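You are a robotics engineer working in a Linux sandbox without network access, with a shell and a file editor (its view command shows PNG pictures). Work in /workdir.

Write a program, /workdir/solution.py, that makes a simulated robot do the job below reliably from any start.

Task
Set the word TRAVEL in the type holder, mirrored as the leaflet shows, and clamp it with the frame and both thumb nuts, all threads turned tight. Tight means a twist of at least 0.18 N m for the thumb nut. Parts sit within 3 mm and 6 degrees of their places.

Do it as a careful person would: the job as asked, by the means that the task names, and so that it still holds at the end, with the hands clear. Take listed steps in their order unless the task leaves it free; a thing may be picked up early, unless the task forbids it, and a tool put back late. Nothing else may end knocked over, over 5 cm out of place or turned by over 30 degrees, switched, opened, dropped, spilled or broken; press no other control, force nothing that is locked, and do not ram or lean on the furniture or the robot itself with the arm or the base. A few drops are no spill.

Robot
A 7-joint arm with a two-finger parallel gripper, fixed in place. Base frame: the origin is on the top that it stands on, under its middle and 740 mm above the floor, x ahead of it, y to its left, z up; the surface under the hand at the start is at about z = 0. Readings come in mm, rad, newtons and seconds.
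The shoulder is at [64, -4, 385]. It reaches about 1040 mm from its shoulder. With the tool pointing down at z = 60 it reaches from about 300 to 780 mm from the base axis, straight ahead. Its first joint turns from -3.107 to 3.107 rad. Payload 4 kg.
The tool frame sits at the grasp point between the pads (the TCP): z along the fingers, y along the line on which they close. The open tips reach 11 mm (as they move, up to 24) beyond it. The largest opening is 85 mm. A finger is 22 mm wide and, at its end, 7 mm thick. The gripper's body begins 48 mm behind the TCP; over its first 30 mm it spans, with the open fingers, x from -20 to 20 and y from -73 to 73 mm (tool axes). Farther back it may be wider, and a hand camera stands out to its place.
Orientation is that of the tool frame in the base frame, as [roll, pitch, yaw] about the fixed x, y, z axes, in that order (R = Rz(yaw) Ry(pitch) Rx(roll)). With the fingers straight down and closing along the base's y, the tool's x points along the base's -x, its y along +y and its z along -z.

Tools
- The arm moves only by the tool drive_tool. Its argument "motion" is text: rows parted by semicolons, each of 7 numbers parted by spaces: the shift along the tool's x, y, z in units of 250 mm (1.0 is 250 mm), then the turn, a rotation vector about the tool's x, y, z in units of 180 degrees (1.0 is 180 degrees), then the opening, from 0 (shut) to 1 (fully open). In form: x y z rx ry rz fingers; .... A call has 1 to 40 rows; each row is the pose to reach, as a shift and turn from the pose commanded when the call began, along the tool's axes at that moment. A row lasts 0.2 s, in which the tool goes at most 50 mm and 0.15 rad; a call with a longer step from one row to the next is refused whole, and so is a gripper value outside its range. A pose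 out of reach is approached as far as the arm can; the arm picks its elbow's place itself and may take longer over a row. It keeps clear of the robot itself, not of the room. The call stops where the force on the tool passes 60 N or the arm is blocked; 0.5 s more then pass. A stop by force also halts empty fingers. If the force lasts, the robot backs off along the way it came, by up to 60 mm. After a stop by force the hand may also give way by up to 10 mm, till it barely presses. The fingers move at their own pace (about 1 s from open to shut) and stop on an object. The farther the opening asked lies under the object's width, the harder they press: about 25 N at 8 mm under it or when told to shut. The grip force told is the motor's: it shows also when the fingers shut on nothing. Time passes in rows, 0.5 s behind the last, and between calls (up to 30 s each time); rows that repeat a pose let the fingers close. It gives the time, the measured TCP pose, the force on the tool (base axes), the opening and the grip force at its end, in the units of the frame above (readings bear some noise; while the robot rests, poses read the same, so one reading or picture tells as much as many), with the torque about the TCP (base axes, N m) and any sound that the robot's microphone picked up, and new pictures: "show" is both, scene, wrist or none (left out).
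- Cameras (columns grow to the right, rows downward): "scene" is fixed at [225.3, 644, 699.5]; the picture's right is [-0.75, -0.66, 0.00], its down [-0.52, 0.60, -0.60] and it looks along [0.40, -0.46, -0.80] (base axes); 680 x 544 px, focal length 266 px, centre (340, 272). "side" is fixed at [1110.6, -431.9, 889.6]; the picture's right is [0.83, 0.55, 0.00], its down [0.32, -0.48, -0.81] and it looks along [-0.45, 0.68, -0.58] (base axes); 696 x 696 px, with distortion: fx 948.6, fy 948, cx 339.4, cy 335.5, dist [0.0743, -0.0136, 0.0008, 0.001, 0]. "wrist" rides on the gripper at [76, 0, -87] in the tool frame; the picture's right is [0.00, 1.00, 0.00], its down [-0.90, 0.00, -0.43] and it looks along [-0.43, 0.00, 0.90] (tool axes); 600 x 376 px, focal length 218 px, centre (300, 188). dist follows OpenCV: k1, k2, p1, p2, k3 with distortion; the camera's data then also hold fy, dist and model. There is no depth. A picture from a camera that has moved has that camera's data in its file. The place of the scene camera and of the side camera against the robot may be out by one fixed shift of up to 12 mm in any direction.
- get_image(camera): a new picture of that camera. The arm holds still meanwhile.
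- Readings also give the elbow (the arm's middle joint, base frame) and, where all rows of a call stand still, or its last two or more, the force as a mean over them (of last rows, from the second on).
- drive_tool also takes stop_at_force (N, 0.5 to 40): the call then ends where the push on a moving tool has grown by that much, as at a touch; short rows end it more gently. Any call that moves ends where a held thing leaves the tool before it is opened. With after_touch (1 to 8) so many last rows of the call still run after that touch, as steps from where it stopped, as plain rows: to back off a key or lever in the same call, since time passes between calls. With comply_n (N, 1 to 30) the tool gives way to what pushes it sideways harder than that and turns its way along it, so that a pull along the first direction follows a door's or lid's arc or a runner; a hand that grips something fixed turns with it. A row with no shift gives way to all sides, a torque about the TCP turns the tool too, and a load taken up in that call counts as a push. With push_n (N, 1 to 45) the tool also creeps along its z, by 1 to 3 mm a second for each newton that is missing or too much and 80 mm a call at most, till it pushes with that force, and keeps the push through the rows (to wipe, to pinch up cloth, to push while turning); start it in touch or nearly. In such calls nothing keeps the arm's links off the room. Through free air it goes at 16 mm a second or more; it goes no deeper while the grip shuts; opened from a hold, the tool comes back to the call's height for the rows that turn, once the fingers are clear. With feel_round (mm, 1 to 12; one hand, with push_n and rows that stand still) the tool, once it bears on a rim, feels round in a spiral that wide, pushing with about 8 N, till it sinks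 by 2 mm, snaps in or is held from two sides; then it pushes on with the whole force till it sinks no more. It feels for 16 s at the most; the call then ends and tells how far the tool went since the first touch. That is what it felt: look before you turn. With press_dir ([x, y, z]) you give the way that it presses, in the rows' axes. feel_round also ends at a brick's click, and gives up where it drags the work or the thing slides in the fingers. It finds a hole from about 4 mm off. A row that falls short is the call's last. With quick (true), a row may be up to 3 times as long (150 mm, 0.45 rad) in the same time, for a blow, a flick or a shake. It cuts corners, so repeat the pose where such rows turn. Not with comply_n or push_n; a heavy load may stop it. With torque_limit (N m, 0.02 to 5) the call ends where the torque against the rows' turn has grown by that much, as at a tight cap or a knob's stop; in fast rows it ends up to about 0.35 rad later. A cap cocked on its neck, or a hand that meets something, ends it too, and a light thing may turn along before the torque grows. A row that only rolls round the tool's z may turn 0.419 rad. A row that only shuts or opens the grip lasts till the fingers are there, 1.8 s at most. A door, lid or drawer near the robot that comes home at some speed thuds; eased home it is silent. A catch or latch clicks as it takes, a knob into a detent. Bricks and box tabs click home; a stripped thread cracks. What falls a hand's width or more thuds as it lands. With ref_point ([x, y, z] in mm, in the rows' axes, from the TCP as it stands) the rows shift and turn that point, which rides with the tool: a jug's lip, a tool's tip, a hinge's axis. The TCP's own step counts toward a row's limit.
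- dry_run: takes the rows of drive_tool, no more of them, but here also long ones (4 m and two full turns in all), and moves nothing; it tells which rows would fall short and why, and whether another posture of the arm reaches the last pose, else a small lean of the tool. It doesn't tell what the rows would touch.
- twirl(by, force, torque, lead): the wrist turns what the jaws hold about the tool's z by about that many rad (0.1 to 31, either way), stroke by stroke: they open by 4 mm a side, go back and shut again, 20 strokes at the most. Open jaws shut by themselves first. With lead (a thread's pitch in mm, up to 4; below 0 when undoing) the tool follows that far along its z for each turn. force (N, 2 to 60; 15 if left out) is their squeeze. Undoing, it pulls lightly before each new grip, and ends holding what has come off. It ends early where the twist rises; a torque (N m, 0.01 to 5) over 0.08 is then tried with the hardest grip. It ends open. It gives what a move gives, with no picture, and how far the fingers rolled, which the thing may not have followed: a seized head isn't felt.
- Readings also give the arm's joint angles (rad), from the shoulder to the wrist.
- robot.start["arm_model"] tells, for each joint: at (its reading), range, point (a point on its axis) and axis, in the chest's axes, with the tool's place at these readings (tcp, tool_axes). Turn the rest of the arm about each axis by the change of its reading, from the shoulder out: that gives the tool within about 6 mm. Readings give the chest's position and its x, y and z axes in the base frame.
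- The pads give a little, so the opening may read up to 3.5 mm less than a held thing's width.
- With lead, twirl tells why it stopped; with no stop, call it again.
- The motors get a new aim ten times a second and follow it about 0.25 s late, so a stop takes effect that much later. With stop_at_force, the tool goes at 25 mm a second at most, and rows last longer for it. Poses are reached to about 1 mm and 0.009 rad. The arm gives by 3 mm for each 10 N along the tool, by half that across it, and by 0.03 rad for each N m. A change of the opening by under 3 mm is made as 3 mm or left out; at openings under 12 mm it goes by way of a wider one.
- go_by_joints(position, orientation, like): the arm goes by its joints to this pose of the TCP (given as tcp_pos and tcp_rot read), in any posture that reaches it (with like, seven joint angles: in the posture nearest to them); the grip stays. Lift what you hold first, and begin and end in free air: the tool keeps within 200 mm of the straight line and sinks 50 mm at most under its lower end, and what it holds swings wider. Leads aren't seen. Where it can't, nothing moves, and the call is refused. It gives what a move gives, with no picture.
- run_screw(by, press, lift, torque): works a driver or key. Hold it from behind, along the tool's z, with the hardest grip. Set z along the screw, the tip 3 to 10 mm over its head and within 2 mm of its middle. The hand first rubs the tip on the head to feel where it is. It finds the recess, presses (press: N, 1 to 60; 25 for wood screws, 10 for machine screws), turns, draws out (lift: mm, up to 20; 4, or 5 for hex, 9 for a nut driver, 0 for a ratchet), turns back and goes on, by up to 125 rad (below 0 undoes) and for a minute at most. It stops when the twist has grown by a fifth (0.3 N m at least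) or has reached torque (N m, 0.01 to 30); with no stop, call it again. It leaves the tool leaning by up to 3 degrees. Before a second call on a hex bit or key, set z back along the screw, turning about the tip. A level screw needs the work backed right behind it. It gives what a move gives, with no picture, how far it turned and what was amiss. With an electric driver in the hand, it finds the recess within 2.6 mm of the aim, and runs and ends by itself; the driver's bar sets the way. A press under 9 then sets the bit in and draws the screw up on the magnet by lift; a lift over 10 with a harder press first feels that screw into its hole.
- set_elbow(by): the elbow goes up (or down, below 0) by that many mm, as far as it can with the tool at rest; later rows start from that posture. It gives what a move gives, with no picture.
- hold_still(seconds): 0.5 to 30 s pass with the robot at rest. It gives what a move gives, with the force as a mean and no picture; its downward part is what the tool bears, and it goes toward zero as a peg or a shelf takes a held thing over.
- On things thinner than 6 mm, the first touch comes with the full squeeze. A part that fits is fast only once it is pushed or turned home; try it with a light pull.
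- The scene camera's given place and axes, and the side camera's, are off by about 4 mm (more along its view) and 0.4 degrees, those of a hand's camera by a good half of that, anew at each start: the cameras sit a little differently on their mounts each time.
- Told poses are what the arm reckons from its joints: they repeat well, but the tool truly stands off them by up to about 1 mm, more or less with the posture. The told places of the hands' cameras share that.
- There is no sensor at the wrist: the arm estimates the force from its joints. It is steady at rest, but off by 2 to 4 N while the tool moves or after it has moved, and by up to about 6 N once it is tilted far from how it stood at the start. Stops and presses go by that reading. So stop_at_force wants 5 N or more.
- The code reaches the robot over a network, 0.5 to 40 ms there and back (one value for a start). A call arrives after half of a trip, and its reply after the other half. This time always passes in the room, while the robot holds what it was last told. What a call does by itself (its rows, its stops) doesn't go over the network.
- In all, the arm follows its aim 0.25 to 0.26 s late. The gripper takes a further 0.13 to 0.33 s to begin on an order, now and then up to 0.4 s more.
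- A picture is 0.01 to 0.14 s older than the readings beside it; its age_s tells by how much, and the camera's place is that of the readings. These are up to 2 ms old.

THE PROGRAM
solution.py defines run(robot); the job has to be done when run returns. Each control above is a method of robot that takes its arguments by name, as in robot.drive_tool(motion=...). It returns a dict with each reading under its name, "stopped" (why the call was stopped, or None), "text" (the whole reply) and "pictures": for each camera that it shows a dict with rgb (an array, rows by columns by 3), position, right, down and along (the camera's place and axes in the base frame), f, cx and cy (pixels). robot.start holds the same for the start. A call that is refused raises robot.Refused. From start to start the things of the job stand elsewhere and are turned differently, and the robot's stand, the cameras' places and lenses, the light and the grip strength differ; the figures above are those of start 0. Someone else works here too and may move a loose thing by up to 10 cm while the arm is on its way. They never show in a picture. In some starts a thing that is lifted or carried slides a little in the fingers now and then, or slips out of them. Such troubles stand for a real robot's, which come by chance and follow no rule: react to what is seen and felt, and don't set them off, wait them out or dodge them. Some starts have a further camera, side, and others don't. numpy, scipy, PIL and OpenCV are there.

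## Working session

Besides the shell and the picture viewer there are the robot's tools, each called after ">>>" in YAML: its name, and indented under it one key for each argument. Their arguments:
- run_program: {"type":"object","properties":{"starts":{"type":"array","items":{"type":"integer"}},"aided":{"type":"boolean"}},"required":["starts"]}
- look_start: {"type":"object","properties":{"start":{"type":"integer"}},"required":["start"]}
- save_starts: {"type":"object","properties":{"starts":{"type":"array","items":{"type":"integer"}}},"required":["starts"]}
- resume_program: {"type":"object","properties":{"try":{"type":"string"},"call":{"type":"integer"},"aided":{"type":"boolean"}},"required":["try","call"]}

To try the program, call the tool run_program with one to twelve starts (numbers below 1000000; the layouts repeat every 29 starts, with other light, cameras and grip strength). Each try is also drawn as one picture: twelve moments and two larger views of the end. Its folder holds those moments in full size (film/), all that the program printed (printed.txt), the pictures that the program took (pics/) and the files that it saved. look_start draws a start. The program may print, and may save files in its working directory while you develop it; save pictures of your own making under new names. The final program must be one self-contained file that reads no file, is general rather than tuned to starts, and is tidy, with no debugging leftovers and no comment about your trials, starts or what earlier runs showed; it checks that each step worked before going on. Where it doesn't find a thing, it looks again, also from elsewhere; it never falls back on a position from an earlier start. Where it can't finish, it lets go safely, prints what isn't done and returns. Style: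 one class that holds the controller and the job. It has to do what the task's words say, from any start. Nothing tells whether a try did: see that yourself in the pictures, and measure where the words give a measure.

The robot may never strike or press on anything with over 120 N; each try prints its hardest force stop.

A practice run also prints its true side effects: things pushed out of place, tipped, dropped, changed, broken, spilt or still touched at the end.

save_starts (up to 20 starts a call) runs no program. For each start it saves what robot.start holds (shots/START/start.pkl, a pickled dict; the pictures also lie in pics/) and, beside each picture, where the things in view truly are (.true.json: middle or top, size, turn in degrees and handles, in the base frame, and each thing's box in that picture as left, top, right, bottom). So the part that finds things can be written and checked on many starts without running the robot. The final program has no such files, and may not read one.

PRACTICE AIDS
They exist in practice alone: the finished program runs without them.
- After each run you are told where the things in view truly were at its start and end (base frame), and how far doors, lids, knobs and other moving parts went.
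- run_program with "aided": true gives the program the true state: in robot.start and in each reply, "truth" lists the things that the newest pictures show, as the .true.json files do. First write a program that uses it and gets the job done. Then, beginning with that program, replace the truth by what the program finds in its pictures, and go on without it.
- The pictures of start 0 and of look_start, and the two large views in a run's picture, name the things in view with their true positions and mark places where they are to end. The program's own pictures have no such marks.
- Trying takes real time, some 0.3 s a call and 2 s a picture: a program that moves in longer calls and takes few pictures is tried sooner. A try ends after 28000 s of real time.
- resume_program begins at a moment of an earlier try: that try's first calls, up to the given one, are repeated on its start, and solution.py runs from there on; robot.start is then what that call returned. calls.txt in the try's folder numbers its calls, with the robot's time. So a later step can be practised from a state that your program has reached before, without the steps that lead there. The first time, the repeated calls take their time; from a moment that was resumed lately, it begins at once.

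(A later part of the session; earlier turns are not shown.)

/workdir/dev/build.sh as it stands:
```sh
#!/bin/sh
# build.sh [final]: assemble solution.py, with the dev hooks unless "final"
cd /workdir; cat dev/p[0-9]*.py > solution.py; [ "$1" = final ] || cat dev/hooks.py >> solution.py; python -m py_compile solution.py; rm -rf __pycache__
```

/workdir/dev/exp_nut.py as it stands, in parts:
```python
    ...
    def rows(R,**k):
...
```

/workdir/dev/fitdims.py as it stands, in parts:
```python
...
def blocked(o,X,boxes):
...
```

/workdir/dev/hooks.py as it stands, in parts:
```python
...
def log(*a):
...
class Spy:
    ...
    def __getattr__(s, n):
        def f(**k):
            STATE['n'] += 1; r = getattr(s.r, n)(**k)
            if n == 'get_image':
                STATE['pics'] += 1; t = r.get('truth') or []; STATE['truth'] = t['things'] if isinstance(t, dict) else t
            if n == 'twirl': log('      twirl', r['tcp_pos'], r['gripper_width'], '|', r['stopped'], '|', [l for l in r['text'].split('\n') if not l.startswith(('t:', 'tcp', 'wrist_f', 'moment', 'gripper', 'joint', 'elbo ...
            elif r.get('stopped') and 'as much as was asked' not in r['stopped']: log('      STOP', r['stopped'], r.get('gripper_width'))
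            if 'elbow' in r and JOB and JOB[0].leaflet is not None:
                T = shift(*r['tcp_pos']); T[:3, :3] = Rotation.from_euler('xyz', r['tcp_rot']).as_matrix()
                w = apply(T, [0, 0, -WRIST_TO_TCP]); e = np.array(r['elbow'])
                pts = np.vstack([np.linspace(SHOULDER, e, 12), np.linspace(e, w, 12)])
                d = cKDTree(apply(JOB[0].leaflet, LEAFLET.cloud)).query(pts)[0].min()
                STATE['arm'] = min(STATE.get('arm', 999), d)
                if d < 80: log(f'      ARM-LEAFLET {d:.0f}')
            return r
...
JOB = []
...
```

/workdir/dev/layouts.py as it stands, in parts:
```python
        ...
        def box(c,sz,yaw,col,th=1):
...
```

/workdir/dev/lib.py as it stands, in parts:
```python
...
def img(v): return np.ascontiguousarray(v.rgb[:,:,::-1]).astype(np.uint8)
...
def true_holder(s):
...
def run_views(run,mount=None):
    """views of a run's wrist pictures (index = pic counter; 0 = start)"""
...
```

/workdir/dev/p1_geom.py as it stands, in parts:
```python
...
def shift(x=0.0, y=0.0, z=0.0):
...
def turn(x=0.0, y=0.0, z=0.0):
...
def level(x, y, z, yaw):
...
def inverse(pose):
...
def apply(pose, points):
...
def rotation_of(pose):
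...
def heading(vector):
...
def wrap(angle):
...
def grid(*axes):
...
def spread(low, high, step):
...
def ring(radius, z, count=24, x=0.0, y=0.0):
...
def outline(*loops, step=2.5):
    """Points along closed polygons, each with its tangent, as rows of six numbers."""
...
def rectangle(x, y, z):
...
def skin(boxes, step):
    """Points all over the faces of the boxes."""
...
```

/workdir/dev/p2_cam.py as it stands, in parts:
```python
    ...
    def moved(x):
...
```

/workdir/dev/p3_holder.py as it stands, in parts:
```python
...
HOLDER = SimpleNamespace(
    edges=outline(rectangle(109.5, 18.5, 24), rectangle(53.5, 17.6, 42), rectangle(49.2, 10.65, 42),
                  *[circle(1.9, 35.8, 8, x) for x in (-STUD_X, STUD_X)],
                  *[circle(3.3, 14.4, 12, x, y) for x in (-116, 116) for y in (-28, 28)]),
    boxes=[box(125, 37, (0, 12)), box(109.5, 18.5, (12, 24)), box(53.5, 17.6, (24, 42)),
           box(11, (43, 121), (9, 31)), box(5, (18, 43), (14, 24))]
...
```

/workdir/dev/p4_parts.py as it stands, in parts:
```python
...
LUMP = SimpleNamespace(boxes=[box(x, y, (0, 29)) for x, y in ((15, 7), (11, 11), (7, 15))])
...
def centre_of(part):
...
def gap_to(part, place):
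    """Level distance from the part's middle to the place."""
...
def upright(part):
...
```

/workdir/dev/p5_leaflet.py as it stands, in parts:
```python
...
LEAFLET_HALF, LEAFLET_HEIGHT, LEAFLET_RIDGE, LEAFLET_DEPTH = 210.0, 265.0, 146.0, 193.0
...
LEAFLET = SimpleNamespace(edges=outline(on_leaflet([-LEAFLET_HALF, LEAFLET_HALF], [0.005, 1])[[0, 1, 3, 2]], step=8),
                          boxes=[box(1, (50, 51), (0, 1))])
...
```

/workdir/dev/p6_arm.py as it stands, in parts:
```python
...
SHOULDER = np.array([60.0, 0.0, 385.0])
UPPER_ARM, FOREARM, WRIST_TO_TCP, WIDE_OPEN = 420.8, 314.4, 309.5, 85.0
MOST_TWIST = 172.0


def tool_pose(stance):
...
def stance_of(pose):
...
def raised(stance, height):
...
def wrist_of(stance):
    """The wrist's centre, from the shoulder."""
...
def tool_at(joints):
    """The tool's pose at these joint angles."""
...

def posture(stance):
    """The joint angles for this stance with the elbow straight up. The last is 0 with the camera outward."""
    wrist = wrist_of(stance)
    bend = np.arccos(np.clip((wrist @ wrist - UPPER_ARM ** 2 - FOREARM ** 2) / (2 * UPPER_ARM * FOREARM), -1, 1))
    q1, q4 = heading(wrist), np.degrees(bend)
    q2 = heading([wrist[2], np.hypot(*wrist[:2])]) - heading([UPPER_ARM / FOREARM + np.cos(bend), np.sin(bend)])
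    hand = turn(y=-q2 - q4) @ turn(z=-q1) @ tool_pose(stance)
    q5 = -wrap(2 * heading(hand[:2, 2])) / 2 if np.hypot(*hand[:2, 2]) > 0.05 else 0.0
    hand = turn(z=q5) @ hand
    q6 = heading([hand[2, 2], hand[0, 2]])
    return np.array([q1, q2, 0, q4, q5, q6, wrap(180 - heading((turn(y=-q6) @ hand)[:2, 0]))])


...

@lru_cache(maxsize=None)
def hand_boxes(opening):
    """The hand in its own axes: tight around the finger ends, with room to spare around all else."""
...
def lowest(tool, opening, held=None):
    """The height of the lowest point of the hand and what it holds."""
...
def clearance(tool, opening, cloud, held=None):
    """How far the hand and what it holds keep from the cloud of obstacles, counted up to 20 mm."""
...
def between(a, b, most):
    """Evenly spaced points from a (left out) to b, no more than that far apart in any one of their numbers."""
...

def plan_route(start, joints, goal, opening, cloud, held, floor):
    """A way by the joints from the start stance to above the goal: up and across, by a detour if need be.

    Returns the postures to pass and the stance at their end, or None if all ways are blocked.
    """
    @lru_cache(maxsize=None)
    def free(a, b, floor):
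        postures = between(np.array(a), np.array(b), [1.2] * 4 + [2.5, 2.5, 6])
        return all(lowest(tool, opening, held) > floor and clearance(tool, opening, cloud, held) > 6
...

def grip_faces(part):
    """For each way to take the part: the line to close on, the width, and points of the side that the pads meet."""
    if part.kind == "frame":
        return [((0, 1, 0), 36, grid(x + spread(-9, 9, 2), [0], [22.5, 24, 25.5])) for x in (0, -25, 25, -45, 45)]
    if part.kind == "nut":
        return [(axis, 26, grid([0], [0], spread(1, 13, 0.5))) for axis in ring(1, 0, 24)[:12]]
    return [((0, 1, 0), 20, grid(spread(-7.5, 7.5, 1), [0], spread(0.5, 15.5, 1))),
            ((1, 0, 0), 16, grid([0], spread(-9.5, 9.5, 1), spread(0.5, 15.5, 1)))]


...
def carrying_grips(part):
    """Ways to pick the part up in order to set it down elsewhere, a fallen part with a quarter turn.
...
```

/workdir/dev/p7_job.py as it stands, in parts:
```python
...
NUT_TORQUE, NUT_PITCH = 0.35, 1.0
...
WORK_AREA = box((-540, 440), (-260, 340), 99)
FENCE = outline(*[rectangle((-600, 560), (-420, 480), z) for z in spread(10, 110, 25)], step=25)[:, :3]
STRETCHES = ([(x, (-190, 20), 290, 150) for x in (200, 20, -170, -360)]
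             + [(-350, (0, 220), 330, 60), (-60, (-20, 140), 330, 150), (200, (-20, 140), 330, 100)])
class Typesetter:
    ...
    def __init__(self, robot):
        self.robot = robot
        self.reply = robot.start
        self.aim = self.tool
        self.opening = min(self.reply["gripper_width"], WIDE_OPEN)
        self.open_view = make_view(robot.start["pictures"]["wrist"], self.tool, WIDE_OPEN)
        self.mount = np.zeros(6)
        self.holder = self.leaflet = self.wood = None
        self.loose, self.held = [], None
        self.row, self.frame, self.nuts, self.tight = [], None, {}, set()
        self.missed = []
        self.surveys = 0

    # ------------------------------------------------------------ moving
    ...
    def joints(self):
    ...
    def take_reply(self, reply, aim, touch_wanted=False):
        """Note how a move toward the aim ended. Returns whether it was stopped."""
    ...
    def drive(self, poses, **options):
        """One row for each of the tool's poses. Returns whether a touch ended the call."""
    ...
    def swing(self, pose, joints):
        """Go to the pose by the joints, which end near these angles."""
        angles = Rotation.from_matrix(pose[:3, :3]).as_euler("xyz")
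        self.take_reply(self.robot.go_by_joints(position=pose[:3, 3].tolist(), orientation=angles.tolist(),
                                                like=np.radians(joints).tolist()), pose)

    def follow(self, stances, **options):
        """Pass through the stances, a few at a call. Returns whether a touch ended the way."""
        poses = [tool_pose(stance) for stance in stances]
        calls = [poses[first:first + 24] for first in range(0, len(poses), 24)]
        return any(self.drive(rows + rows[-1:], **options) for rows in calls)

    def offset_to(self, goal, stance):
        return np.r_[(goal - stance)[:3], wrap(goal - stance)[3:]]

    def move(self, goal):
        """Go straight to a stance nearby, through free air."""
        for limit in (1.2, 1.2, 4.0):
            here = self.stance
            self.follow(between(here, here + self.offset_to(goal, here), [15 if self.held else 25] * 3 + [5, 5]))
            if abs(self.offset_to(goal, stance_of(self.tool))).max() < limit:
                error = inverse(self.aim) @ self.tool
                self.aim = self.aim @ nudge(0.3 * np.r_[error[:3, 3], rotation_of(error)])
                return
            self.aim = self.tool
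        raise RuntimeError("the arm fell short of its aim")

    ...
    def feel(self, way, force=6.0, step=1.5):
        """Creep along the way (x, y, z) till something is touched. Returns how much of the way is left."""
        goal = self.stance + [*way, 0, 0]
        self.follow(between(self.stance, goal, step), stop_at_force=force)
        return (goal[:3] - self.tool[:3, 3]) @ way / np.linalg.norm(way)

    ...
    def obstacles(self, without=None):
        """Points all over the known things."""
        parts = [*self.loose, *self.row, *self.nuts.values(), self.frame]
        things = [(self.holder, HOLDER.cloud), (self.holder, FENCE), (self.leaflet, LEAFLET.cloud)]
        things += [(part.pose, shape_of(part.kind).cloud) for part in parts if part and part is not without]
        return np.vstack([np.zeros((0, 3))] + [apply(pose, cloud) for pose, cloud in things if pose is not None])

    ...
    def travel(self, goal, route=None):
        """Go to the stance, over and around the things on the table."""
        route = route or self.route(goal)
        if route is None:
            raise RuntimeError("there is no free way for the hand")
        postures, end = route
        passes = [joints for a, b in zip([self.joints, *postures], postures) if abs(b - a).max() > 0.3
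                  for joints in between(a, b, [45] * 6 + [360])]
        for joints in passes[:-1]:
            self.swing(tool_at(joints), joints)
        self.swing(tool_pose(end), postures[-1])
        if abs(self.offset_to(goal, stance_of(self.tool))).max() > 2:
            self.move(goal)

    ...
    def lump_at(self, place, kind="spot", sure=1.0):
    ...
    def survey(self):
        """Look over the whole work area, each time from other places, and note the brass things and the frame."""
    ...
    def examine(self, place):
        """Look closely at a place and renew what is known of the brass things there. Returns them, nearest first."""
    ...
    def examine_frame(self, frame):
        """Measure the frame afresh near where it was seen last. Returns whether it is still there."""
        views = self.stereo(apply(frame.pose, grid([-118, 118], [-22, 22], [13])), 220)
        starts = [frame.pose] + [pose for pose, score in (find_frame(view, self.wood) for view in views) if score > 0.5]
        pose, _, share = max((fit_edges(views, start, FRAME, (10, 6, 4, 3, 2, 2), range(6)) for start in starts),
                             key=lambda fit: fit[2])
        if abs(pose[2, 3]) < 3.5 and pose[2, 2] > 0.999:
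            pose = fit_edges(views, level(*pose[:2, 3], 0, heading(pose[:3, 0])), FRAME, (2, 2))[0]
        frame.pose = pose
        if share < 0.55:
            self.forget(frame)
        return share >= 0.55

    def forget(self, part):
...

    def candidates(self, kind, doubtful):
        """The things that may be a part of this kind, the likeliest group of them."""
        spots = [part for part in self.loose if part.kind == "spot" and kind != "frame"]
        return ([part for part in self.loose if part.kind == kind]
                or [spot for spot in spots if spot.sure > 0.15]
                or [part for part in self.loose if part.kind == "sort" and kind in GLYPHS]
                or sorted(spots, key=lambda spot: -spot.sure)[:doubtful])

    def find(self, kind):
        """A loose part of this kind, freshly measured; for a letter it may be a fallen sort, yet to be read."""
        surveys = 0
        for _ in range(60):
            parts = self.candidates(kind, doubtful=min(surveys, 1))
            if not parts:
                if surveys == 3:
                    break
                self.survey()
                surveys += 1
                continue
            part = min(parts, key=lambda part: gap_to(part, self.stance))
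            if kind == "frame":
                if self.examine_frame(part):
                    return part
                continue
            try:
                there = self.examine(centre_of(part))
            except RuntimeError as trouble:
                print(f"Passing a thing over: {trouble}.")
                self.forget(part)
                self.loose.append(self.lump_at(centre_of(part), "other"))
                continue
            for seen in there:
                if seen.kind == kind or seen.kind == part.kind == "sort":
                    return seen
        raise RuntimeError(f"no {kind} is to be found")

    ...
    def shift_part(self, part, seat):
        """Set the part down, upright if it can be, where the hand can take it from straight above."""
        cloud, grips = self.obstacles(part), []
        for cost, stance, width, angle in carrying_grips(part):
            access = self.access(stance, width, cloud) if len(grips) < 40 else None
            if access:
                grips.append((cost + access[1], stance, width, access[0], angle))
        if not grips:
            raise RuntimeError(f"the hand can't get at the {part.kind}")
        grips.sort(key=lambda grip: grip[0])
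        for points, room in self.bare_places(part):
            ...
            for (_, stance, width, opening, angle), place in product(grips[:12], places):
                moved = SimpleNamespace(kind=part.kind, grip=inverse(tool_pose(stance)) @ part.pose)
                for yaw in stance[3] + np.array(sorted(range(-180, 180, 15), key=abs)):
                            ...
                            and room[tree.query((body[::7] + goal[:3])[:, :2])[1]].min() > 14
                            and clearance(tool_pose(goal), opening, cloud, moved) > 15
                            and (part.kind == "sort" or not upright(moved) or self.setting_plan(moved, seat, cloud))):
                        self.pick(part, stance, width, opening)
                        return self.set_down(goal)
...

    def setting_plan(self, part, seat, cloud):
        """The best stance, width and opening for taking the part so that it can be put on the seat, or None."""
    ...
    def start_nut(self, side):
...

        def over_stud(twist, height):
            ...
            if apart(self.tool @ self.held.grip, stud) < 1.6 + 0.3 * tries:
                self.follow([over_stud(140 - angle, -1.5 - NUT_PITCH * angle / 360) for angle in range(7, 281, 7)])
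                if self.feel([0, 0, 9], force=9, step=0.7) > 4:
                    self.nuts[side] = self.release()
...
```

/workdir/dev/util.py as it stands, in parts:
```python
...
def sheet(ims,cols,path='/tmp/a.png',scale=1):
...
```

```bash
cd /workdir && python - <<'E'
p=open('dev/p6_arm.py').read()
p=p.replace('''MOST_TWIST = 172.0
''','''
# The joints' limits with some room to spare. The first joint stops short of the pole on the robot's plate.
LIMITS = np.array([(-165, 97), (-125, 125), (-175, 175), (0, 150), (-125, 125), (-112, 112), (-170, 170)], float).T
ROBOT = skin([box((-90, 130), (-145, 205), (70, 100)), box((15, 105), 45, (100, 430)),
              box((-95, -20), (120, 195), (100, 700))], 15)
''')
a=p.index('def posture(stance)'); b=p.index('@lru_cache(maxsize=None)\ndef hand_boxes')
p=p[:a]+'''def postures(stance, margin=0.0):
    """The sets of joint angles that give this stance with the elbow straight up, that far within the limits."""
    wrist = wrist_of(stance)
    if not 250 + margin < np.linalg.norm(wrist) < 728 - margin or np.hypot(*wrist[:2]) < 170:
        return []
    bend = np.arccos(np.clip((wrist @ wrist - UPPER_ARM ** 2 - FOREARM ** 2) / (2 * UPPER_ARM * FOREARM), -1, 1))
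    q1, q4 = heading(wrist), np.degrees(bend)
    q2 = heading([wrist[2], np.hypot(*wrist[:2])]) - heading([UPPER_ARM / FOREARM + np.cos(bend), np.sin(bend)])
    hand = turn(y=-q2 - q4) @ turn(z=-q1) @ tool_pose(stance)
    q5 = -heading(hand[:2, 2]) if np.hypot(*hand[:2, 2]) > 0.05 else 0.0
    hand = turn(z=q5) @ hand
    q6 = heading([hand[2, 2], hand[0, 2]])
    q7 = 180 - heading((turn(y=-q6) @ hand)[:2, 0])
    both = wrap(np.array([[q1, q2, 0, q4, q5, q6, q7], [q1, q2, 0, q4, q5 + 180, -q6, q7 + 180]]))
    return [joints for joints in both if (LIMITS[0] + margin < joints).all() and (joints < LIMITS[1] - margin).all()]


def reachable(stance, margin):
    return bool(postures(stance, margin))


def strain(stance):
    """How far the wrist is wound at this stance."""
    return min((abs(joints[4]) + abs(joints[6]) for joints in postures(stance)), default=360)


'''+p[b:]
a=p.index('def plan_route'); b=p.index('def grip_faces')
p=p[:a]+'''def sweep(a, b):
    """The tool's poses on the way from one posture to another, with all joints turning evenly."""
    return [tool_at(joints) for joints in between(np.array(a), np.array(b), [1.2] * 4 + [2, 2, 4])]


def plan_route(start, joints, goal, opening, cloud, held, floor):
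    """A way by the joints from the start stance to above the goal: up and across, by a detour if need be.

    Returns the postures to pass and the stance at their end, or None if all ways are blocked.
    """
    @lru_cache(maxsize=None)
    def free(a, b, floor):
        tools = sweep(a, b)
        return all(lowest(tool, opening, held) > floor and clearance(tool, opening, cloud, held) > 6
                   for tool in tools[2::5] + tools)

    @lru_cache(maxsize=None)
    def departures(height):
        lift = floor + height - start_height
        ways = postures(raised(start, lift), -11) if lift > 2 else [joints]
        ways = [(*way[:6], np.clip(joints[6] + wrap(way[6] - joints[6]), *LIMITS[:, 6])) for way in ways]
        return [way for way in ways if free(tuple(joints), way, min(floor, start_height - 5))]

    @lru_cache(maxsize=None)
    def arrivals(height):
        end = raised(goal, max(0.0, floor + height - lowest(tool_pose(goal), opening, held)))
        clear = all(clearance(tool_pose(stance), opening, cloud, held) > 2 for stance in between(goal, end, 15))
        return [(tuple(way), end) for way in postures(end) if clear]

    def detoured(a, b, offset):
        middle = (tool_at(a) + tool_at(b))[:3, 3] / 2 + offset
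        return [[a, (*way[:6], twist), b] for way in postures(np.r_[middle, heading(middle - SHOULDER), 0])
                for twist in ((a[6] + b[6]) / 2, a[6], b[6])]

    start_height = lowest(tool_pose(start), opening, held)
    detours = [None] + [offset for size in (60, 130, 220) for offset in ring(size, 0, 8)]
    for heights in ((10, 35, 65), (10, 35, 65, 105, 170, 280)):
        for detour, (first, last) in product(detours, sorted(product(heights, repeat=2), key=sum)):
            pairs = product(departures(first), arrivals(last))
            for a, (b, end) in sorted(pairs, key=lambda pair: abs(pair[0][4] - pair[1][0][4])):
                for way in [[a, b]] if detour is None else detoured(a, b, detour):
                    if all(free(p, q, floor) for p, q in zip(way, way[1:])):
                        return np.array(way), end
    return None


'''+p[b:]
open('dev/p6_arm.py','w').write(p)

j=open('dev/p7_job.py').read()
j=j.replace('''FENCE = outline(*[rectangle((-600, 560), (-420, 480), z) for z in spread(10, 110, 25)], step=25)[:, :3]
''','''FENCE = np.vstack([outline(*[rectangle((-600, 560), (-420, 480), z) for z in spread(10, 110, 25)], step=25)[:, :3],
                   grid([-680], spread(-420, 480, 25), spread(110, 280, 25))])
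''')
j=j.replace('''        """Go to the pose by the joints, which end near these angles."""
        angles = Rotation.from_matrix(pose[:3, :3]).as_euler("xyz")
        self.take_reply(self.robot.go_by_joints(position=pose[:3, 3].tolist(), orientation=angles.tolist(),
                                                like=np.radians(joints).tolist()), pose)
''','''        """Go to the pose by the joints, which end near these angles; if that is refused, the same way by rows."""
        angles = Rotation.from_matrix(pose[:3, :3]).as_euler("xyz")
        try:
            self.take_reply(self.robot.go_by_joints(position=pose[:3, 3].tolist(), orientation=angles.tolist(),
                                                    like=np.radians(joints).tolist()), pose)
        except self.robot.Refused:
            self.follow(sweep(self.joints, joints))
        if np.linalg.norm((self.tool - pose)[:3, 3]) > 20:
            raise RuntimeError("the arm fell short of its aim")
''')
j=j.replace('''    def follow(self, stances, **options):
        """Pass through the stances, a few at a call. Returns whether a touch ended the way."""
        poses = [tool_pose(stance) for stance in stances]
        calls = [poses[first:first + 24] for first in range(0, len(poses), 24)]
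        return any(self.drive(rows + rows[-1:], **options) for rows in calls)

    def offset_to(self, goal, stance):
        return np.r_[(goal - stance)[:3], wrap(goal - stance)[3:]]
''','''    def follow(self, poses, **options):
        """Pass through the tool's poses, a few at a call. Returns whether a touch ended the way."""
        calls = [poses[first:first + 24] for first in range(0, len(poses), 24)]
        return any(self.drive(rows + rows[-1:], **options) for rows in calls)
''')
j=j.replace('''            here = self.stance
            self.follow(between(here, here + self.offset_to(goal, here), [15 if self.held else 25] * 3 + [5, 5]))
            if abs(self.offset_to(goal, stance_of(self.tool))).max() < limit:
''','''            self.follow(straight(self.stance, goal, 15 if self.held else 25))
            if abs(change(stance_of(self.tool), goal)).max() < limit:
''')
j=j.replace("self.follow(between(self.stance, goal, step), stop_at_force=force)","self.follow(straight(self.stance, goal, step), stop_at_force=force)")
j=j.replace("if abs(self.offset_to(goal, stance_of(self.tool))).max() > 2:","if abs(change(stance_of(self.tool), goal)).max() > 2:")
j=j.replace('''        postures, end = route
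        passes = [joints for a, b in zip([self.joints, *postures], postures) if abs(b - a).max() > 0.3
''','''        way, end = route
        passes = [joints for a, b in zip([self.joints, *way], way) if abs(b - a).max() > 0.3
''').replace("self.swing(tool_pose(end), postures[-1])","self.swing(tool_pose(end), way[-1])")
j=j.replace("return np.vstack([np.zeros((0, 3))] + [apply(pose, cloud)","return np.vstack([ROBOT] + [apply(pose, cloud)")
j=j.replace('''                self.follow([over_stud(140 - angle, -1.5 - NUT_PITCH * angle / 360) for angle in range(7, 281, 7)])
''','''                self.follow([tool_pose(over_stud(140 - angle, -1.5 - NUT_PITCH * angle / 360))
                             for angle in range(7, 281, 7)])
''')
a=j.index('        surveys = 0\n        for _ in range(60)'); b=j.index('        raise RuntimeError(f"no {kind} is to be found")')
j=j[:a]+'''        surveys, fresh = 0, []
        for _ in range(80):
            parts = self.candidates(kind, doubtful=min(surveys, 1))
            for part in fresh:
                if part.kind != "spot" and any(part is other for other in parts):
                    return part
            if parts:
                fresh = self.look_at(min(parts, key=lambda part: gap_to(part, self.stance)))
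            elif surveys < 3:
                self.survey()
                surveys += 1
            else:
                break
'''+j[b:]
j=j.replace('''    def candidates(self, kind, doubtful):''','''    def look_at(self, part):
        """Returns what is now known to lie where the part was seen last."""
        try:
            return self.examine_frame(part) if part.kind == "frame" else self.examine(centre_of(part))
        except RuntimeError as trouble:
            print(f"Passing a thing over: {trouble}.")
            self.forget(part)
            self.loose.append(self.lump_at(centre_of(part), "other"))
            return []

    def candidates(self, kind, doubtful):''')
j=j.replace('''        """Measure the frame afresh near where it was seen last. Returns whether it is still there."""''','''        """Measure the frame afresh near where it was seen last. Returns it in a list, if it is still there."""''')
j=j.replace('''        if share < 0.55:
            self.forget(frame)
        return share >= 0.55
''','''        if share > 0.55:
            return [frame]
        self.forget(frame)
        return []
''')
j=j.replace('''        cloud, grips = self.obstacles(part), []
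        for cost, stance, width, angle in carrying_grips(part):
''','''        def handy(moved):
            """Whether the next grip on the part will bring it on: a quarter turn, or the way to its seat."""
            if upright(moved):
                return part.kind == "sort" or self.setting_plan(moved, seat, cloud)
            return moved.turned or any(strain(stance_of(moved.pose @ grip)) < 60 for grip in turning[:12])

        cloud, grips, ways = self.obstacles(part), [], carrying_grips(part)
        turning = [inverse(part.pose) @ tool_pose(stance) for _, stance, _, angle in ways if angle]
        for cost, stance, width, angle in ways:
''')
j=j.replace("moved = SimpleNamespace(kind=part.kind, grip=inverse(tool_pose(stance)) @ part.pose)","moved = SimpleNamespace(kind=part.kind, grip=inverse(tool_pose(stance)) @ part.pose, turned=angle)")
j=j.replace('''                            and clearance(tool_pose(goal), opening, cloud, moved) > 15
                            and (part.kind == "sort" or not upright(moved) or self.setting_plan(moved, seat, cloud))):
''','''                            and clearance(tool_pose(goal), opening, cloud, moved) > 15 and handy(moved)):
''')
open('dev/p7_job.py','w').write(j)
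p=open('dev/p6_arm.py').read()
p=p.replace('''def sweep(a, b):''','''def change(start, goal):
    """From one stance to another, turning the short way round."""
    return np.r_[(goal - start)[:3], wrap(goal - start)[3:]]


def straight(start, goal, step):
    """The tool's poses on the straight way from one stance to another."""
    return [tool_pose(stance) for stance in between(start, start + change(start, goal), [step] * 3 + [5, 5])]


def sweep(a, b):''')
open('dev/p6_arm.py','w').write(p)
h=open('dev/hooks.py').read()
h=h.replace('''            STATE['n'] += 1; r = getattr(s.r, n)(**k)
''','''            try: r = getattr(s.r, n)(**k)
            except s.Refused as e:
                log('      REFUSED', n, e, JOB[0].joints.round(), np.degrees(k.get('like', [])).round(), np.round(k.get('position', []))); raise
            STATE['n'] += 1
            if n == 'go_by_joints' and abs(np.degrees(r['joint angles']) - np.degrees(k['like'])).max() > 15: log('      POSTURE', np.degrees(r['joint angles']).round(), np.degrees(k['like']).round())
''')
open('dev/hooks.py','w').write(h)
E
sh dev/build.sh; cat > /tmp/t.py <<'E'
exec(open('/workdir/dev/lib.py').read())
rng=np.random.default_rng(0); errs=[]; t=time.time(); n=0
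for _ in range(3000):
    r=rng.uniform(250,800); b=rng.uniform(-100,100)
    s=np.r_[(SHOULDER+apply(turn(z=b),[r,0,0]))[:2],rng.uniform(30,400),rng.uniform(-180,180),rng.choice([0,0,rng.uniform(-45,55)])]
    for q in postures(s):
        E=inverse(tool_pose(s))@tool_at(q); errs.append([np.linalg.norm(E[:3,3]),np.linalg.norm(rotation_of(E))])
errs=np.array(errs); print(len(errs),np.percentile(errs,[50,90,99,100],axis=0).ravel(),time.time()-t)
import layouts
for s in (0,1,5,17,43,28):
    T,H=true_holder(s); lf=[x for x in T if x['name']=='leaflet']
    L=level(*lf[0]['centre'][:2],0,lf[0]['yaw'])@shift(y=-LEAFLET_DEPTH/2) if lf else H@shift(-40,160)
    cloud=[ROBOT,apply(H,HOLDER.cloud),apply(H,FENCE),apply(L,LEAFLET.cloud)]+[apply(shift(*x['centre'][:2]),LUMP.cloud) for x in T if 'sort' in x['name'] or 'nut' in x['name']]
    cloud=np.vstack(cloud); S=[]
    while len(S)<80:
        st=np.r_[apply(H,[rng.uniform(-430,320),rng.uniform(-200,240),rng.choice([65,110,250])]),rng.uniform(-180,180),rng.choice([0,rng.uniform(-45,55)])]
        if reachable(st,4) and clearance(tool_pose(st),40,cloud)>10 and lowest(tool_pose(st),40)>35: S.append(st)
    ts=[];bad=0;legs=[];dur=[]
    for a,b in zip(S,S[1:]):
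        t=time.time(); r=plan_route(a,postures(a)[0],b,40,cloud,None,35); ts.append(time.time()-t)
        if r is None: bad+=1; print('  none',apply(inverse(H),a[:3]).round(),a[3:].round(),apply(inverse(H),b[:3]).round(),b[3:].round(),round(ts[-1],1))
        else: legs.append(len(r[0])); dur.append(abs(np.diff([postures(a)[0],*r[0]],axis=0)).max(1).sum()/20)
    print(s,len(cloud),'bad',bad,'time',np.percentile(ts,[50,90,100]).round(2),'legs',Counter(legs),'dur',np.mean(dur).round(1))
E
python /tmp/t.py
```

```text
2329 [1.2  0.   1.2  0.   1.2  0.   1.2  0.05] 0.6626677513122559
0 14552 bad 0 time [0.03 0.06 0.15] legs Counter({2: 77, 3: 2}) dur 6.4
1 16116 bad 0 time [0.03 0.06 0.19] legs Counter({2: 79}) dur 5.2
5 16116 bad 0 time [0.03 0.07 0.17] legs Counter({2: 79}) dur 6.7
17 16116 bad 0 time [0.03 0.05 0.15] legs Counter({2: 78, 3: 1}) dur 6.3
43 15334 bad 0 time [0.03 0.05 0.95] legs Counter({2: 77, 3: 2}) dur 6.2
28 14552 bad 0 time [0.03 0.05 0.1 ] legs Counter({2: 79}) dur 6.3
```

>>> run_program:
  starts: [5,46,19,23,28,6]
  aided: true

```text
start 5: the program ran to its end; ended at 1605 s after 1059 calls; force stops 0; side effects: none; picture: runs/021_start5/film.png
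truly, at the start (base frame, mm): letter t sort middle [215.0, 450.0, 18.0], turned -30.0 degrees; letter r sort middle [203.0, 239.0, 12.0], turned -109.0 degrees; letter a sort middle [395.0, 431.0, 12.0], turned -161.0 degrees; letter v sort middle [275.0, 566.0, 12.0], turned 113.0 degrees; letter e sort middle [65.0, 480.0, 12.0], turned 104.0 degrees; letter l sort middle [444.0, 380.0, 12.0], turned -53.0 degrees; clamp frame middle [542.0, 519.0, 13.0], turned 14.0 degrees; thumb nut middle [664.0, 617.0, 7.0], turned -36.0 degrees; thumb nut middle [372.0, 603.0, 7.0], turned 166.0 degrees; letter f sort middle [255.0, 394.0, 18.0], turned 45.0 degrees; letter k sort middle [334.0, 315.0, 18.0], turned 45.0 degrees; type board middle [258.0, 357.0, 5.0], turned 45.0 degrees; leaflet middle [200.0, 703.0, 133.0], turned 39.0 degrees; knobbed cover middle [14.0, 318.0, 9.0], turned -135.0 degrees
truly, at the end (base frame, mm): letter t sort middle [421.0, 556.0, 42.0], turned 45.0 degrees; letter r sort middle [410.0, 544.0, 42.0], turned 45.0 degrees; letter a sort middle [399.0, 533.0, 42.0], turned 45.0 degrees; letter v sort middle [387.0, 521.0, 42.0], turned 45.0 degrees; letter e sort middle [65.0, 480.0, 12.0], turned 104.0 degrees; letter l sort middle [444.0, 380.0, 12.0], turned -53.0 degrees; clamp frame middle [542.0, 519.0, 13.0], turned 14.0 degrees; thumb nut middle [664.0, 617.0, 7.0], turned -36.0 degrees; thumb nut middle [372.0, 603.0, 7.0], turned 166.0 degrees; letter k sort middle [334.0, 315.0, 18.0], turned 45.0 degrees; letter f sort middle [255.0, 394.0, 18.0], turned 45.0 degrees; type board middle [258.0, 357.0, 5.0], turned 45.0 degrees; leaflet middle [200.0, 703.0, 133.0], turned 39.0 degrees; knobbed cover middle [14.0, 318.0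, 9.0], turned -135.0 degrees
Trouble with the step 'set the E': no E is to be found.
Trouble with the step 'set the E': no E is to be found.
Trouble with the step 'set the E': no E is to be found.
Trouble with the step 'set the E': no E is to be found.
Trouble with the step 'set the E': no E is to be found.
Trouble with the step 'set the E': no E is to be found.
Trouble with the step 'set the E': no E is to be found.
Trouble with the step 'set the E': no E is to be found.
Not done: set the E, set the L, lay the frame on, start the first nut, tighten the first nut, start the second nut, tighten the second nut.
cpu 145 t 1605 calls 1059 pics 421 arm 205

start 46: the program ran to its end; ended at 1267 s after 495 calls; force stops 0; side effects: none; picture: runs/021_start46/film.png
truly, at the start (base frame, mm): letter t sort middle [664.0, -237.0, 12.0], turned 7.0 degrees; letter r sort middle [368.0, -177.0, 8.0], turned -163.0 degrees; letter a sort middle [503.0, 39.0, 12.0], turned -19.0 degrees; letter v sort middle [592.0, -162.0, 12.0], turned -129.0 degrees; letter e sort middle [501.0, -52.0, 12.0], turned -112.0 degrees; letter l sort middle [543.0, -337.0, 8.0], turned 125.0 degrees; clamp frame middle [751.0, -78.0, 13.0], turned 44.0 degrees; thumb nut middle [854.0, 169.0, 7.0], turned -25.0 degrees; thumb nut middle [850.0, 67.0, 7.0], turned 159.0 degrees; letter f sort middle [482.0, -151.0, 18.0], turned 40.0 degrees; type board middle [482.0, -187.0, 5.0], turned 40.0 degrees; letter k sort middle [554.0, -237.0, 18.0], turned 40.0 degrees; knobbed cover middle [262.0, -212.0, 9.0], turned -135.0 degrees; stud box middle [205.0, -156.0, 10.0], turned -135.0 degrees; long divider middle [156.0, -233.0, 19.0], turned -45.0 degrees; cross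 divider middle [127.0, -262.0, 19.0], turned -45.0 degrees
truly, at the end (base frame, mm): letter t sort middle [669.0, 25.0, 42.0], turned 45.0 degrees; letter r sort middle [658.0, 14.0, 42.0], turned 45.0 degrees; letter a sort middle [646.0, 3.0, 42.0], turned 45.0 degrees; letter v sort middle [635.0, -9.0, 42.0], turned 45.0 degrees; letter e sort middle [623.0, -20.0, 42.0], turned 45.0 degrees; letter l sort middle [612.0, -32.0, 42.0], turned 46.0 degrees; clamp frame middle [641.0, -3.0, 37.0], turned -135.0 degrees; thumb nut middle [573.0, -71.0, 36.0], turned 50.0 degrees; thumb nut middle [707.0, 64.0, 36.0], turned -81.0 degrees; leaflet middle [394.0, 128.0, 133.0], turned 49.0 degrees; letter f sort middle [482.0, -151.0, 18.0], turned 40.0 degrees; type board middle [482.0, -187.0, 5.0], turned 40.0 degrees; letter k sort middle [554.0, -237.0, 18.0], turned 40.0 degrees; knobbed cover middle [262.0, -212.0, 9.0], turned -135.0 degrees; stud box middle [205.0, -156.0, 10.0], turned -135.0 degrees; cufflink pad middle [148.0, -99.0, 13.0], turned -135.0 degrees
The word is set and clamped.
cpu 50 t 1267 calls 495 pics 128 arm 98

start 19: the program ran to its end; ended at 1392 s after 357 calls; force stops 0; side effects: type nut0 is still touched; picture: runs/021_start19/film.png
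truly, at the start (base frame, mm): letter t sort middle [364.0, -304.0, 12.0], turned -128.0 degrees; letter r sort middle [494.0, -71.0, 12.0], turned 88.0 degrees; letter a sort middle [254.0, -152.0, 12.0], turned 175.0 degrees; letter v sort middle [644.0, -226.0, 12.0], turned 47.0 degrees; letter e sort middle [407.0, -360.0, 12.0], turned -100.0 degrees; letter l sort middle [594.0, -171.0, 12.0], turned -96.0 degrees; clamp frame middle [701.0, -84.0, 13.0], turned 22.0 degrees; thumb nut middle [748.0, 181.0, 7.0], turned 68.0 degrees; thumb nut middle [586.0, 65.0, 7.0], turned -155.0 degrees; leaflet middle [386.0, 74.0, 133.0], turned 44.0 degrees
truly, at the end (base frame, mm): letter t sort middle [633.0, -10.0, 42.0], turned 45.0 degrees; letter r sort middle [622.0, -21.0, 42.0], turned 45.0 degrees; letter a sort middle [611.0, -33.0, 42.0], turned 45.0 degrees; letter v sort middle [599.0, -44.0, 42.0], turned 45.0 degrees; letter e sort middle [588.0, -55.0, 42.0], turned 45.0 degrees; letter l sort middle [577.0, -67.0, 42.0], turned 45.0 degrees; clamp frame middle [605.0, -39.0, 37.0], turned 45.0 degrees; thumb nut middle [537.0, -106.0, 36.0], turned 151.0 degrees; thumb nut middle [672.0, 28.0, 36.0], turned -34.0 degrees; letter f sort middle [467.0, -172.0, 18.0], turned 45.0 degrees; type board middle [470.0, -209.0, 5.0], turned 45.0 degrees; letter k sort middle [547.0, -251.0, 18.0], turned 45.0 degrees; leaflet middle [386.0, 74.0, 133.0], turned 44.0 degrees; knobbed cover middle [226.0, -247.0, 9.0], turned -135.0 degrees; stud box middle [170.0, -191.0, 10.0], turned -135.0 degrees; cufflink pad middle [113.0, -134.0, 13.0], turned -135.0 degrees
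Trouble with the step 'set the L': the L has left the fingers.
Trouble with the step 'tighten the second nut': the nut doesn't come tight.
Trouble with the step 'recover': the arm fell short of its aim.
Trouble with the step 'recover': the arm fell short of its aim.
Trouble with the step 'recover': the arm fell short of its aim.
Trouble with the step 'withdraw': the arm fell short of its aim.
Not done: tighten the second nut.
cpu 15 t 1392 calls 357 pics 89 arm 144

start 23: the program ran to its end; ended at 1132 s after 352 calls; force stops 0; side effects: none; picture: runs/021_start23/film.png
truly, at the start (base frame, mm): letter t sort middle [318.0, -254.0, 12.0], turned 72.0 degrees; letter r sort middle [234.0, -149.0, 12.0], turned 142.0 degrees; letter a sort middle [439.0, -384.0, 12.0], turned -120.0 degrees; letter v sort middle [434.0, -80.0, 12.0], turned 97.0 degrees; letter e sort middle [376.0, -400.0, 12.0], turned 37.0 degrees; letter l sort middle [263.0, -191.0, 12.0], turned -1.0 degrees; clamp frame middle [667.0, -240.0, 13.0], turned -135.0 degrees; thumb nut middle [826.0, -54.0, 7.0], turned -7.0 degrees; thumb nut middle [627.0, -129.0, 7.0], turned -108.0 degrees; letter f sort middle [432.0, -207.0, 18.0], turned 45.0 degrees; letter k sort middle [511.0, -286.0, 18.0], turned 45.0 degrees; leaflet middle [383.0, 90.0, 133.0], turned 54.0 degrees; type board middle [435.0, -244.0, 5.0], turned 45.0 degrees
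truly, at the end (base frame, mm): letter t sort middle [598.0, -45.0, 42.0], turned 45.0 degrees; letter r sort middle [587.0, -57.0, 42.0], turned 45.0 degrees; letter a sort middle [576.0, -68.0, 42.0], turned 45.0 degrees; letter v sort middle [564.0, -79.0, 42.0], turned 45.0 degrees; letter e sort middle [553.0, -91.0, 42.0], turned 45.0 degrees; letter l sort middle [541.0, -103.0, 42.0], turned 46.0 degrees; clamp frame middle [570.0, -74.0, 37.0], turned 45.0 degrees; thumb nut middle [502.0, -141.0, 36.0], turned 93.0 degrees; thumb nut middle [636.0, -7.0, 36.0], turned 35.0 degrees; leaflet middle [383.0, 90.0, 133.0], turned 54.0 degrees; letter f sort middle [432.0, -207.0, 18.0], turned 45.0 degrees; type board middle [435.0, -244.0, 5.0], turned 45.0 degrees; letter k sort middle [511.0, -286.0, 18.0], turned 45.0 degrees; knobbed cover middle [191.0, -283.0, 9.0], turned -135.0 degrees; stud box middle [134.0, -226.0, 10.0], turned -135.0 degrees; cufflink pad middle [78.0, -170.0, 13.0], turned -135.0 degrees
The word is set and clamped.
cpu 15 t 1132 calls 352 pics 86 arm 138

start 28: the program ran to its end; ended at 2009 s after 1247 calls; force stops 0; side effects: none; picture: runs/021_start28/film.png
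truly, at the start (base frame, mm): letter t sort middle [387.0, -641.0, 12.0], turned -92.0 degrees; letter r sort middle [366.0, -525.0, 12.0], turned -142.0 degrees; letter a sort middle [172.0, -214.0, 12.0], turned 45.0 degrees; letter v sort middle [410.0, -387.0, 12.0], turned -177.0 degrees; letter e sort middle [80.0, -389.0, 12.0], turned 135.0 degrees; letter l sort middle [346.0, -611.0, 12.0], turned -72.0 degrees; clamp frame middle [565.0, -602.0, 13.0], turned -4.0 degrees; thumb nut middle [517.0, -330.0, 7.0], turned -135.0 degrees; thumb nut middle [486.0, -528.0, 7.0], turned 86.0 degrees; knobbed cover middle [35.0, -335.0, 9.0], turned -180.0 degrees; long divider middle [-55.0, -275.0, 19.0], turned -90.0 degrees; cross divider middle [-95.0, -275.0, 19.0], turned -90.0 degrees; cross divider middle [-135.0, -275.0, 19.0], turned -90.0 degrees; divider rest middle [-115.0, -275.0, 7.0], turned -180.0 degrees; stud box middle [35.0, -255.0, 10.0], turned -180.0 degrees; cross divider middle [-175.0, -275.0, 19.0], turned -90.0 degrees
truly, at the end (base frame, mm): letter t sort middle [491.0, -455.0, 42.0], turned 0.0 degrees; letter r sort middle [475.0, -455.0, 42.0], turned 0.0 degrees; letter a sort middle [459.0, -455.0, 42.0], turned 0.0 degrees; letter v sort middle [443.0, -455.0, 42.0], turned 0.0 degrees; letter e sort middle [427.0, -455.0, 42.0], turned 0.0 degrees; letter l sort middle [411.0, -455.0, 42.0], turned 0.0 degrees; clamp frame middle [451.0, -455.0, 37.0], turned 0.0 degrees; thumb nut middle [545.0, -455.0, 36.0], turned -18.0 degrees; thumb nut middle [486.0, -528.0, 7.0], turned 86.0 degrees; letter f sort middle [259.0, -452.0, 18.0], turned 0.0 degrees; leaflet middle [436.0, -178.0, 133.0], turned 2.0 degrees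; type board middle [235.0, -480.0, 5.0], turned 0.0 degrees; letter k sort middle [259.0, -564.0, 18.0], turned 0.0 degrees
Trouble with the step 'start the second nut': no nut is to be found.
Trouble with the step 'start the second nut': no nut is to be found.
Trouble with the step 'start the second nut': no nut is to be found.
Trouble with the step 'start the second nut': no nut is to be found.
Trouble with the step 'start the second nut': no nut is to be found.
Trouble with the step 'start the second nut': no nut is to be found.
Trouble with the step 'start the second nut': no nut is to be found.
Trouble with the step 'start the second nut': no nut is to be found.
Not done: start the second nut, tighten the second nut.
cpu 141 t 2009 calls 1247 pics 466 arm 137

start 6: the program ran to its end; ended at 430 s after 262 calls; force stops 0; side effects: none; picture: runs/021_start6/film.png
truly, at the start (base frame, mm): letter t sort middle [398.0, -204.0, 12.0], turned -40.0 degrees; letter r sort middle [352.0, -115.0, 12.0], turned -66.0 degrees; letter a sort middle [652.0, -151.0, 12.0], turned -21.0 degrees; letter v sort middle [535.0, 39.0, 12.0], turned 54.0 degrees; letter e sort middle [674.0, -214.0, 12.0], turned -36.0 degrees; letter l sort middle [318.0, -45.0, 12.0], turned -61.0 degrees; clamp frame middle [759.0, -53.0, 13.0], turned 25.0 degrees; thumb nut middle [736.0, 207.0, 7.0], turned 84.0 degrees; thumb nut middle [826.0, 173.0, 7.0], turned -58.0 degrees; leaflet middle [450.0, 174.0, 133.0], turned 50.0 degrees
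truly, at the end (base frame, mm): letter t sort middle [669.0, 25.0, 42.0], turned 45.0 degrees; letter r sort middle [657.0, 14.0, 42.0], turned 45.0 degrees; letter a sort middle [646.0, 3.0, 42.0], turned 45.0 degrees; letter v sort middle [635.0, -9.0, 42.0], turned 45.0 degrees; letter e sort middle [623.0, -20.0, 42.0], turned 45.0 degrees; letter l sort middle [318.0, -45.0, 12.0], turned -61.0 degrees; clamp frame middle [759.0, -53.0, 13.0], turned 25.0 degrees; thumb nut middle [736.0, 207.0, 7.0], turned 84.0 degrees; thumb nut middle [826.0, 173.0, 7.0], turned -58.0 degrees; letter k sort middle [582.0, -216.0, 18.0], turned 45.0 degrees; letter f sort middle [503.0, -136.0, 18.0], turned 45.0 degrees; type board middle [506.0, -173.0, 5.0], turned 45.0 degrees; leaflet middle [450.0, 174.0, 133.0], turned 50.0 degrees; knobbed cover middle [262.0, -212.0, 9.0], turned -135.0 degrees
Trouble with the step 'set the L': the hand can't get at the L.
Trouble with the step 'set the L': the hand can't get at the L.
Trouble with the step 'set the L': the hand can't get at the L.
Trouble with the step 'set the L': the hand can't get at the L.
Trouble with the step 'set the L': the hand can't get at the L.
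Trouble with the step 'set the L': the hand can't get at the L.
Trouble with the step 'set the L': the hand can't get at the L.
Trouble with the step 'set the L': the hand can't get at the L.
Not done: set the L, lay the frame on, start the first nut, tighten the first nut, start the second nut, tighten the second nut.
cpu 15 t 430 calls 262 pics 84 arm 156
```

```bash
cd /workdir
sed -n '/tighten_nut \[-1\]/,$p' runs/021_start19/log.txt | cut -c1-420 | head -40; grep -h "REFUSED\|POSTURE\|STOP" runs/021_*/log.txt | cut -c1-200 | head -20
```

```text
tighten_nut [-1] t=894 call=334 pic=89
  feel [[0, 0, -25.00]] t=899 call=336 pic=89
  -> -0.20 tcp(H) [-94.9, 0.6, 64.1] F(H) [1.5, -3.0, 3.2] w 37.7 
      twirl [538.1, -106.4, 62.2] 38.7 | None | ['mean force: [2.55, -2.18, 0.16]', 'fingers rolled: 16.232', 'strokes: 6']
      twirl [537.5, -105.5, 60.4] 38.7 | None | ['mean force: [3.6, -0.39, 3.05]', 'fingers rolled: 12.566', 'strokes: 5']
      twirl [537.4, -105.5, 59.2] 39.5 | the twist at the wrist rose to the torque asked for | ['mean force: [2.14, -0.68, 0.25]', 'fingers rolled: 5.306', 'strokes: 6', 'stopped: the twist at the wrist rose to the torque asked for']
      twirl [537.3, -105.4, 59.1] 38.5 | None | ['mean force: [0.42, -0.03, 0.59]', 'fingers rolled: 11.013', 'strokes: 7']
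      twirl [537.3, -105.6, 58.5] 38.5 | None | ['mean force: [2.19, -1.19, 0.85]', 'fingers rolled: 7.261', 'strokes: 6']
      twirl [537.2, -105.4, 58.2] 38.5 | None | ['mean force: [1.81, -0.19, 2.86]', 'fingers rolled: 8.378', 'strokes: 8']
      twirl [537.4, -106.1, 58.4] 38.7 | None | ['mean force: [1.64, 0.06, 0.47]', 'fingers rolled: 6.126', 'strokes: 8']
      twirl [537.2, -105.9, 58.2] 25.5 | the arm has no room for the strokes | ['fingers rolled: 0.035', 'strokes: 5', 'stopped: the arm has no room for the strokes']
!! tighten_nut: the nut doesn't come tight
recover [] t=1382 call=345 pic=89
!! recover: the arm fell short of its aim
recover [] t=1385 call=348 pic=89
!! recover: the arm fell short of its aim
recover [] t=1388 call=351 pic=89
!! recover: the arm fell short of its aim
      STOP stopped in row 4: the held thing left the tool; the commanded pose is now the measured one 0.0
      POSTURE [-54.  43.   1. 140.  18.  -3. 115.] [-54.  43.   0. 140.   0.  -2. 132.]
```

```bash
cd /workdir && grep -n -A1 "survey" runs/021_start5/log.txt | head -8 | cut -c1-1100; echo; grep -n -A1 "survey" runs/021_start28/log.txt | head -8 | cut -c1-1100; grep -n -B1 -A1 "\[48[0-9].[0-9], -5[23]" runs/021_start28/log.txt | head -20 | cut -c1-200; grep -n -A1 "examine \[\[[5-7][0-9]\.[0-9], 4[78]" runs/021_start5/log.txt | head | cut -c1-200
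```

```text
9:      survey [] t=39 call=19 pic=8
10-      -> None <spot [-418.5, 120.1, 0.0] -44.9>0.20 <spot [-264.0, 190.1, 0.0] -44.9>0.10 <spot [-335.8, -68.3, 0.0] -44.9>0.49 <spot [-179.2, 71.6, 0.0] -44.9>0.38 <spot [-189.7, 1.7, 0.0] -44.9>0.41 <spot [-52.2, 109.9, 0.0] -44.9>0.36 <spot [55.7, 184.1, 0.0] -44.9>0.04 <spot [-189.6, -108.4, 0.0] -44.9>0.46 <spot [38.9, 69.7, 0.0] -44.9>0.36 <spot [-66.8, -65.9, 0.0] -44.9>0.34 <spot [-71.0, -137.9, 0.0] -44.9>0.41 <spot [309.9, 171.6, 0.0] -44.9>0.12 <spot [335.2, 192.8, 0.0] -44.9>0.06 <spot [345.9, 152.6, 0.0] -44.9>0.04 <spot [255.1, -129.1, 0.0] -44.9>0.55 <frame [96.0, -109.0, 0.0] 149.9>
--
117:      survey [] t=315 call=181 pic=55
118-      -> None <spot [-418.5, 120.1, 0.0] -44.9>0.27 <F [-190.9, 2.7, 6.0] -0.0> <spot [53.6, 186.2, 0.0] -44.9>0.07 <K [-191.2, -109.3, 6.0] -0.5> <nut [38.9, 69.0, 0.0] -44.9> <L [-67.4, -140.5, 0.0] -98.0> <spot [379.9, 38.3, 0.0] -44.9>0.02 <nut [255.3, -128.4, 0.0] -44.9> <frame [99.4, -110.7, 0.0] -29.7>
--
126:      survey [] t=368 call=213 pic=68
127-      -> None <spot [-414.3, 120.1, 0.0] -44.9>0.28 <spot [-268.3, 190.1, 0.0] -44.9>0.12 <F [-190.9, 2.7, 6.0] -0.0> <spot [55.7, 184.1, 0.0] -44.9>0.05 <K [-191.2, -109.3, 6.0] -0.5> <nut [38.9, 69.0, 0.0] -44.9> <spot [148.9, 167.2, 0.0] -44.9>0.07 <L [-67.4, -140.5, 0.0] -98.0> <nut [255.3, -128.4, 0.0] -44.9> <frame [95.7, -106.3, 0.0] 149.6>

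9:      survey [] t=32 call=17 pic=8
10-      -> None <spot [-514.2, 72.2, 0.0] 0.1>0.14 <spot [-442.6, 201.1, 0.0] 0.1>0.10 <spot [-418.5, 120.3, 0.0] 0.1>0.27 <spot [-391.7, 219.1, 0.0] 0.1>0.12 <spot [-385.6, 183.2, 0.0] 0.1>0.18 <spot [-364.5, 63.4, 0.0] 0.1>0.33 <spot [-274.9, 234.3, 0.0] 0.1>0.37 <spot [-190.5, -110.0, 0.0] 0.1>0.39 <spot [-190.7, 0.8, 0.0] 0.1>0.39 <spot [-100.6, -154.7, 0.0] 0.1>0.29 <spot [-82.8, -73.9, 0.0] 0.1>0.35 <spot [-61.6, -184.6, 0.0] 0.1>0.27 <spot [-41.1, 64.0, 0.0] 0.1>0.23 <spot [37.0, -73.7, 0.0] 0.1>0.44 <spot [66.7, 124.0, 0.0] 0.1>0.54 <spot [306.2, 166.4, 0.0] 0.1>0.13 <spot [330.1, 193.4, 0.0] 0.1>0.07 <spot [342.2, 73.6, 0.0] 0.1>0.04 <spot [342.1, 151.4, 0.0] 0.1>0.05 <frame [115.0, -147.8, 0.0] 175.9>
--
221:      survey [] t=784 call=316 pic=88
222-      -> None <spot [-418.5, 120.3, 0.0] 0.1>0.28 <spot [-385.6, 186.2, 0.0] 0.1>0.22 <K [-190.2, -109.0, 6.0] -0.5> <F [-190.7, 3.3, 6.0] -0.3> <sort [29.3, -67.3, 8.9] -39.9 fallen> <spot [438.1, 37.8, 0.0] 0.1>0.02
--
232:      survey [] t=828 call=352 pic=103
233-      -> None <spot [-415.5, 120.3, 0.0] 0.1>0.26 <K [-190.2, -109.0, 6.0] -0.5> <F [-190.7, 3.3, 6.0] -0.3> <sort [29.3, -67.3, 8.9] -39.9 fallen> <spot [303.3, 61.5, 0.0] 0.1>0.20 <spot [429.1, 46.8, 0.0] 0.1>0.02
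14-      -> [<V [-40.1, 67.1, 0.0] -176.8>] 
15:      examine [[485.3, -528.2, 14.5]] t=66 call=40 pic=19
16:        recognise_fallen [[<view>, <view>], [485.3, -528.2, 14.5]] t=72 call=45 pic=21
17-        -> [sort, <(4, 4)>] 
131:      examine [[68.7, 471.7, 14.5]] t=400 call=234 pic=77
132-      -> [] 
--
142:      examine [[71.7, 474.7, 14.5]] t=453 call=270 pic=92
143-      -> [] 
--
171:      examine [[68.7, 471.7, 14.5]] t=552 call=341 pic=122
172-      -> [] 
--
182:      examine [[71.7, 474.7, 14.5]] t=604 call=377 pic=137
```

```bash
cd /workdir && sed -n 334,350p runs/021_start19/calls.txt; cat > /tmp/t.py <<'E'
exec(open('/workdir/dev/lib.py').read())
ims=[]
for run,idx in (('021_start5',(78,79)),('021_start28',(20,21))):
    V=run_views('runs/'+run)
    for i in idx: ims.append(img(V[i]))
V=run_views('runs/021_start6'); 
import re
t=open('runs/021_start6/log.txt').read(); k=t.index("!! shift_part"); print(t[k-700:k+60])
p=int(re.findall(r'pic=(\d+)',t[:k])[-1]); ims+=[img(V[p-1]),img(V[p])]
sheet(ims,2)
E
python /tmp/t.py
```

```text
334 893.5 s get_image
335 895.6 s drive_tool
336 898.6 s go_by_joints
337 901.1 s drive_tool
338 966.3 s twirl
339 1026.1 s twirl
340 1078.9 s twirl
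341 1141.0 s twirl
342 1204.2 s twirl
343 1267.5 s twirl
344 1340.3 s twirl
345 1382.0 s twirl
346 1384.0 s drive_tool
347 1384.7 s drive_tool
348 1385.4 s drive_tool
349 1386.2 s drive_tool
350 1386.9 s drive_toolbash:  4829 Killed                     python /tmp/t.py
```

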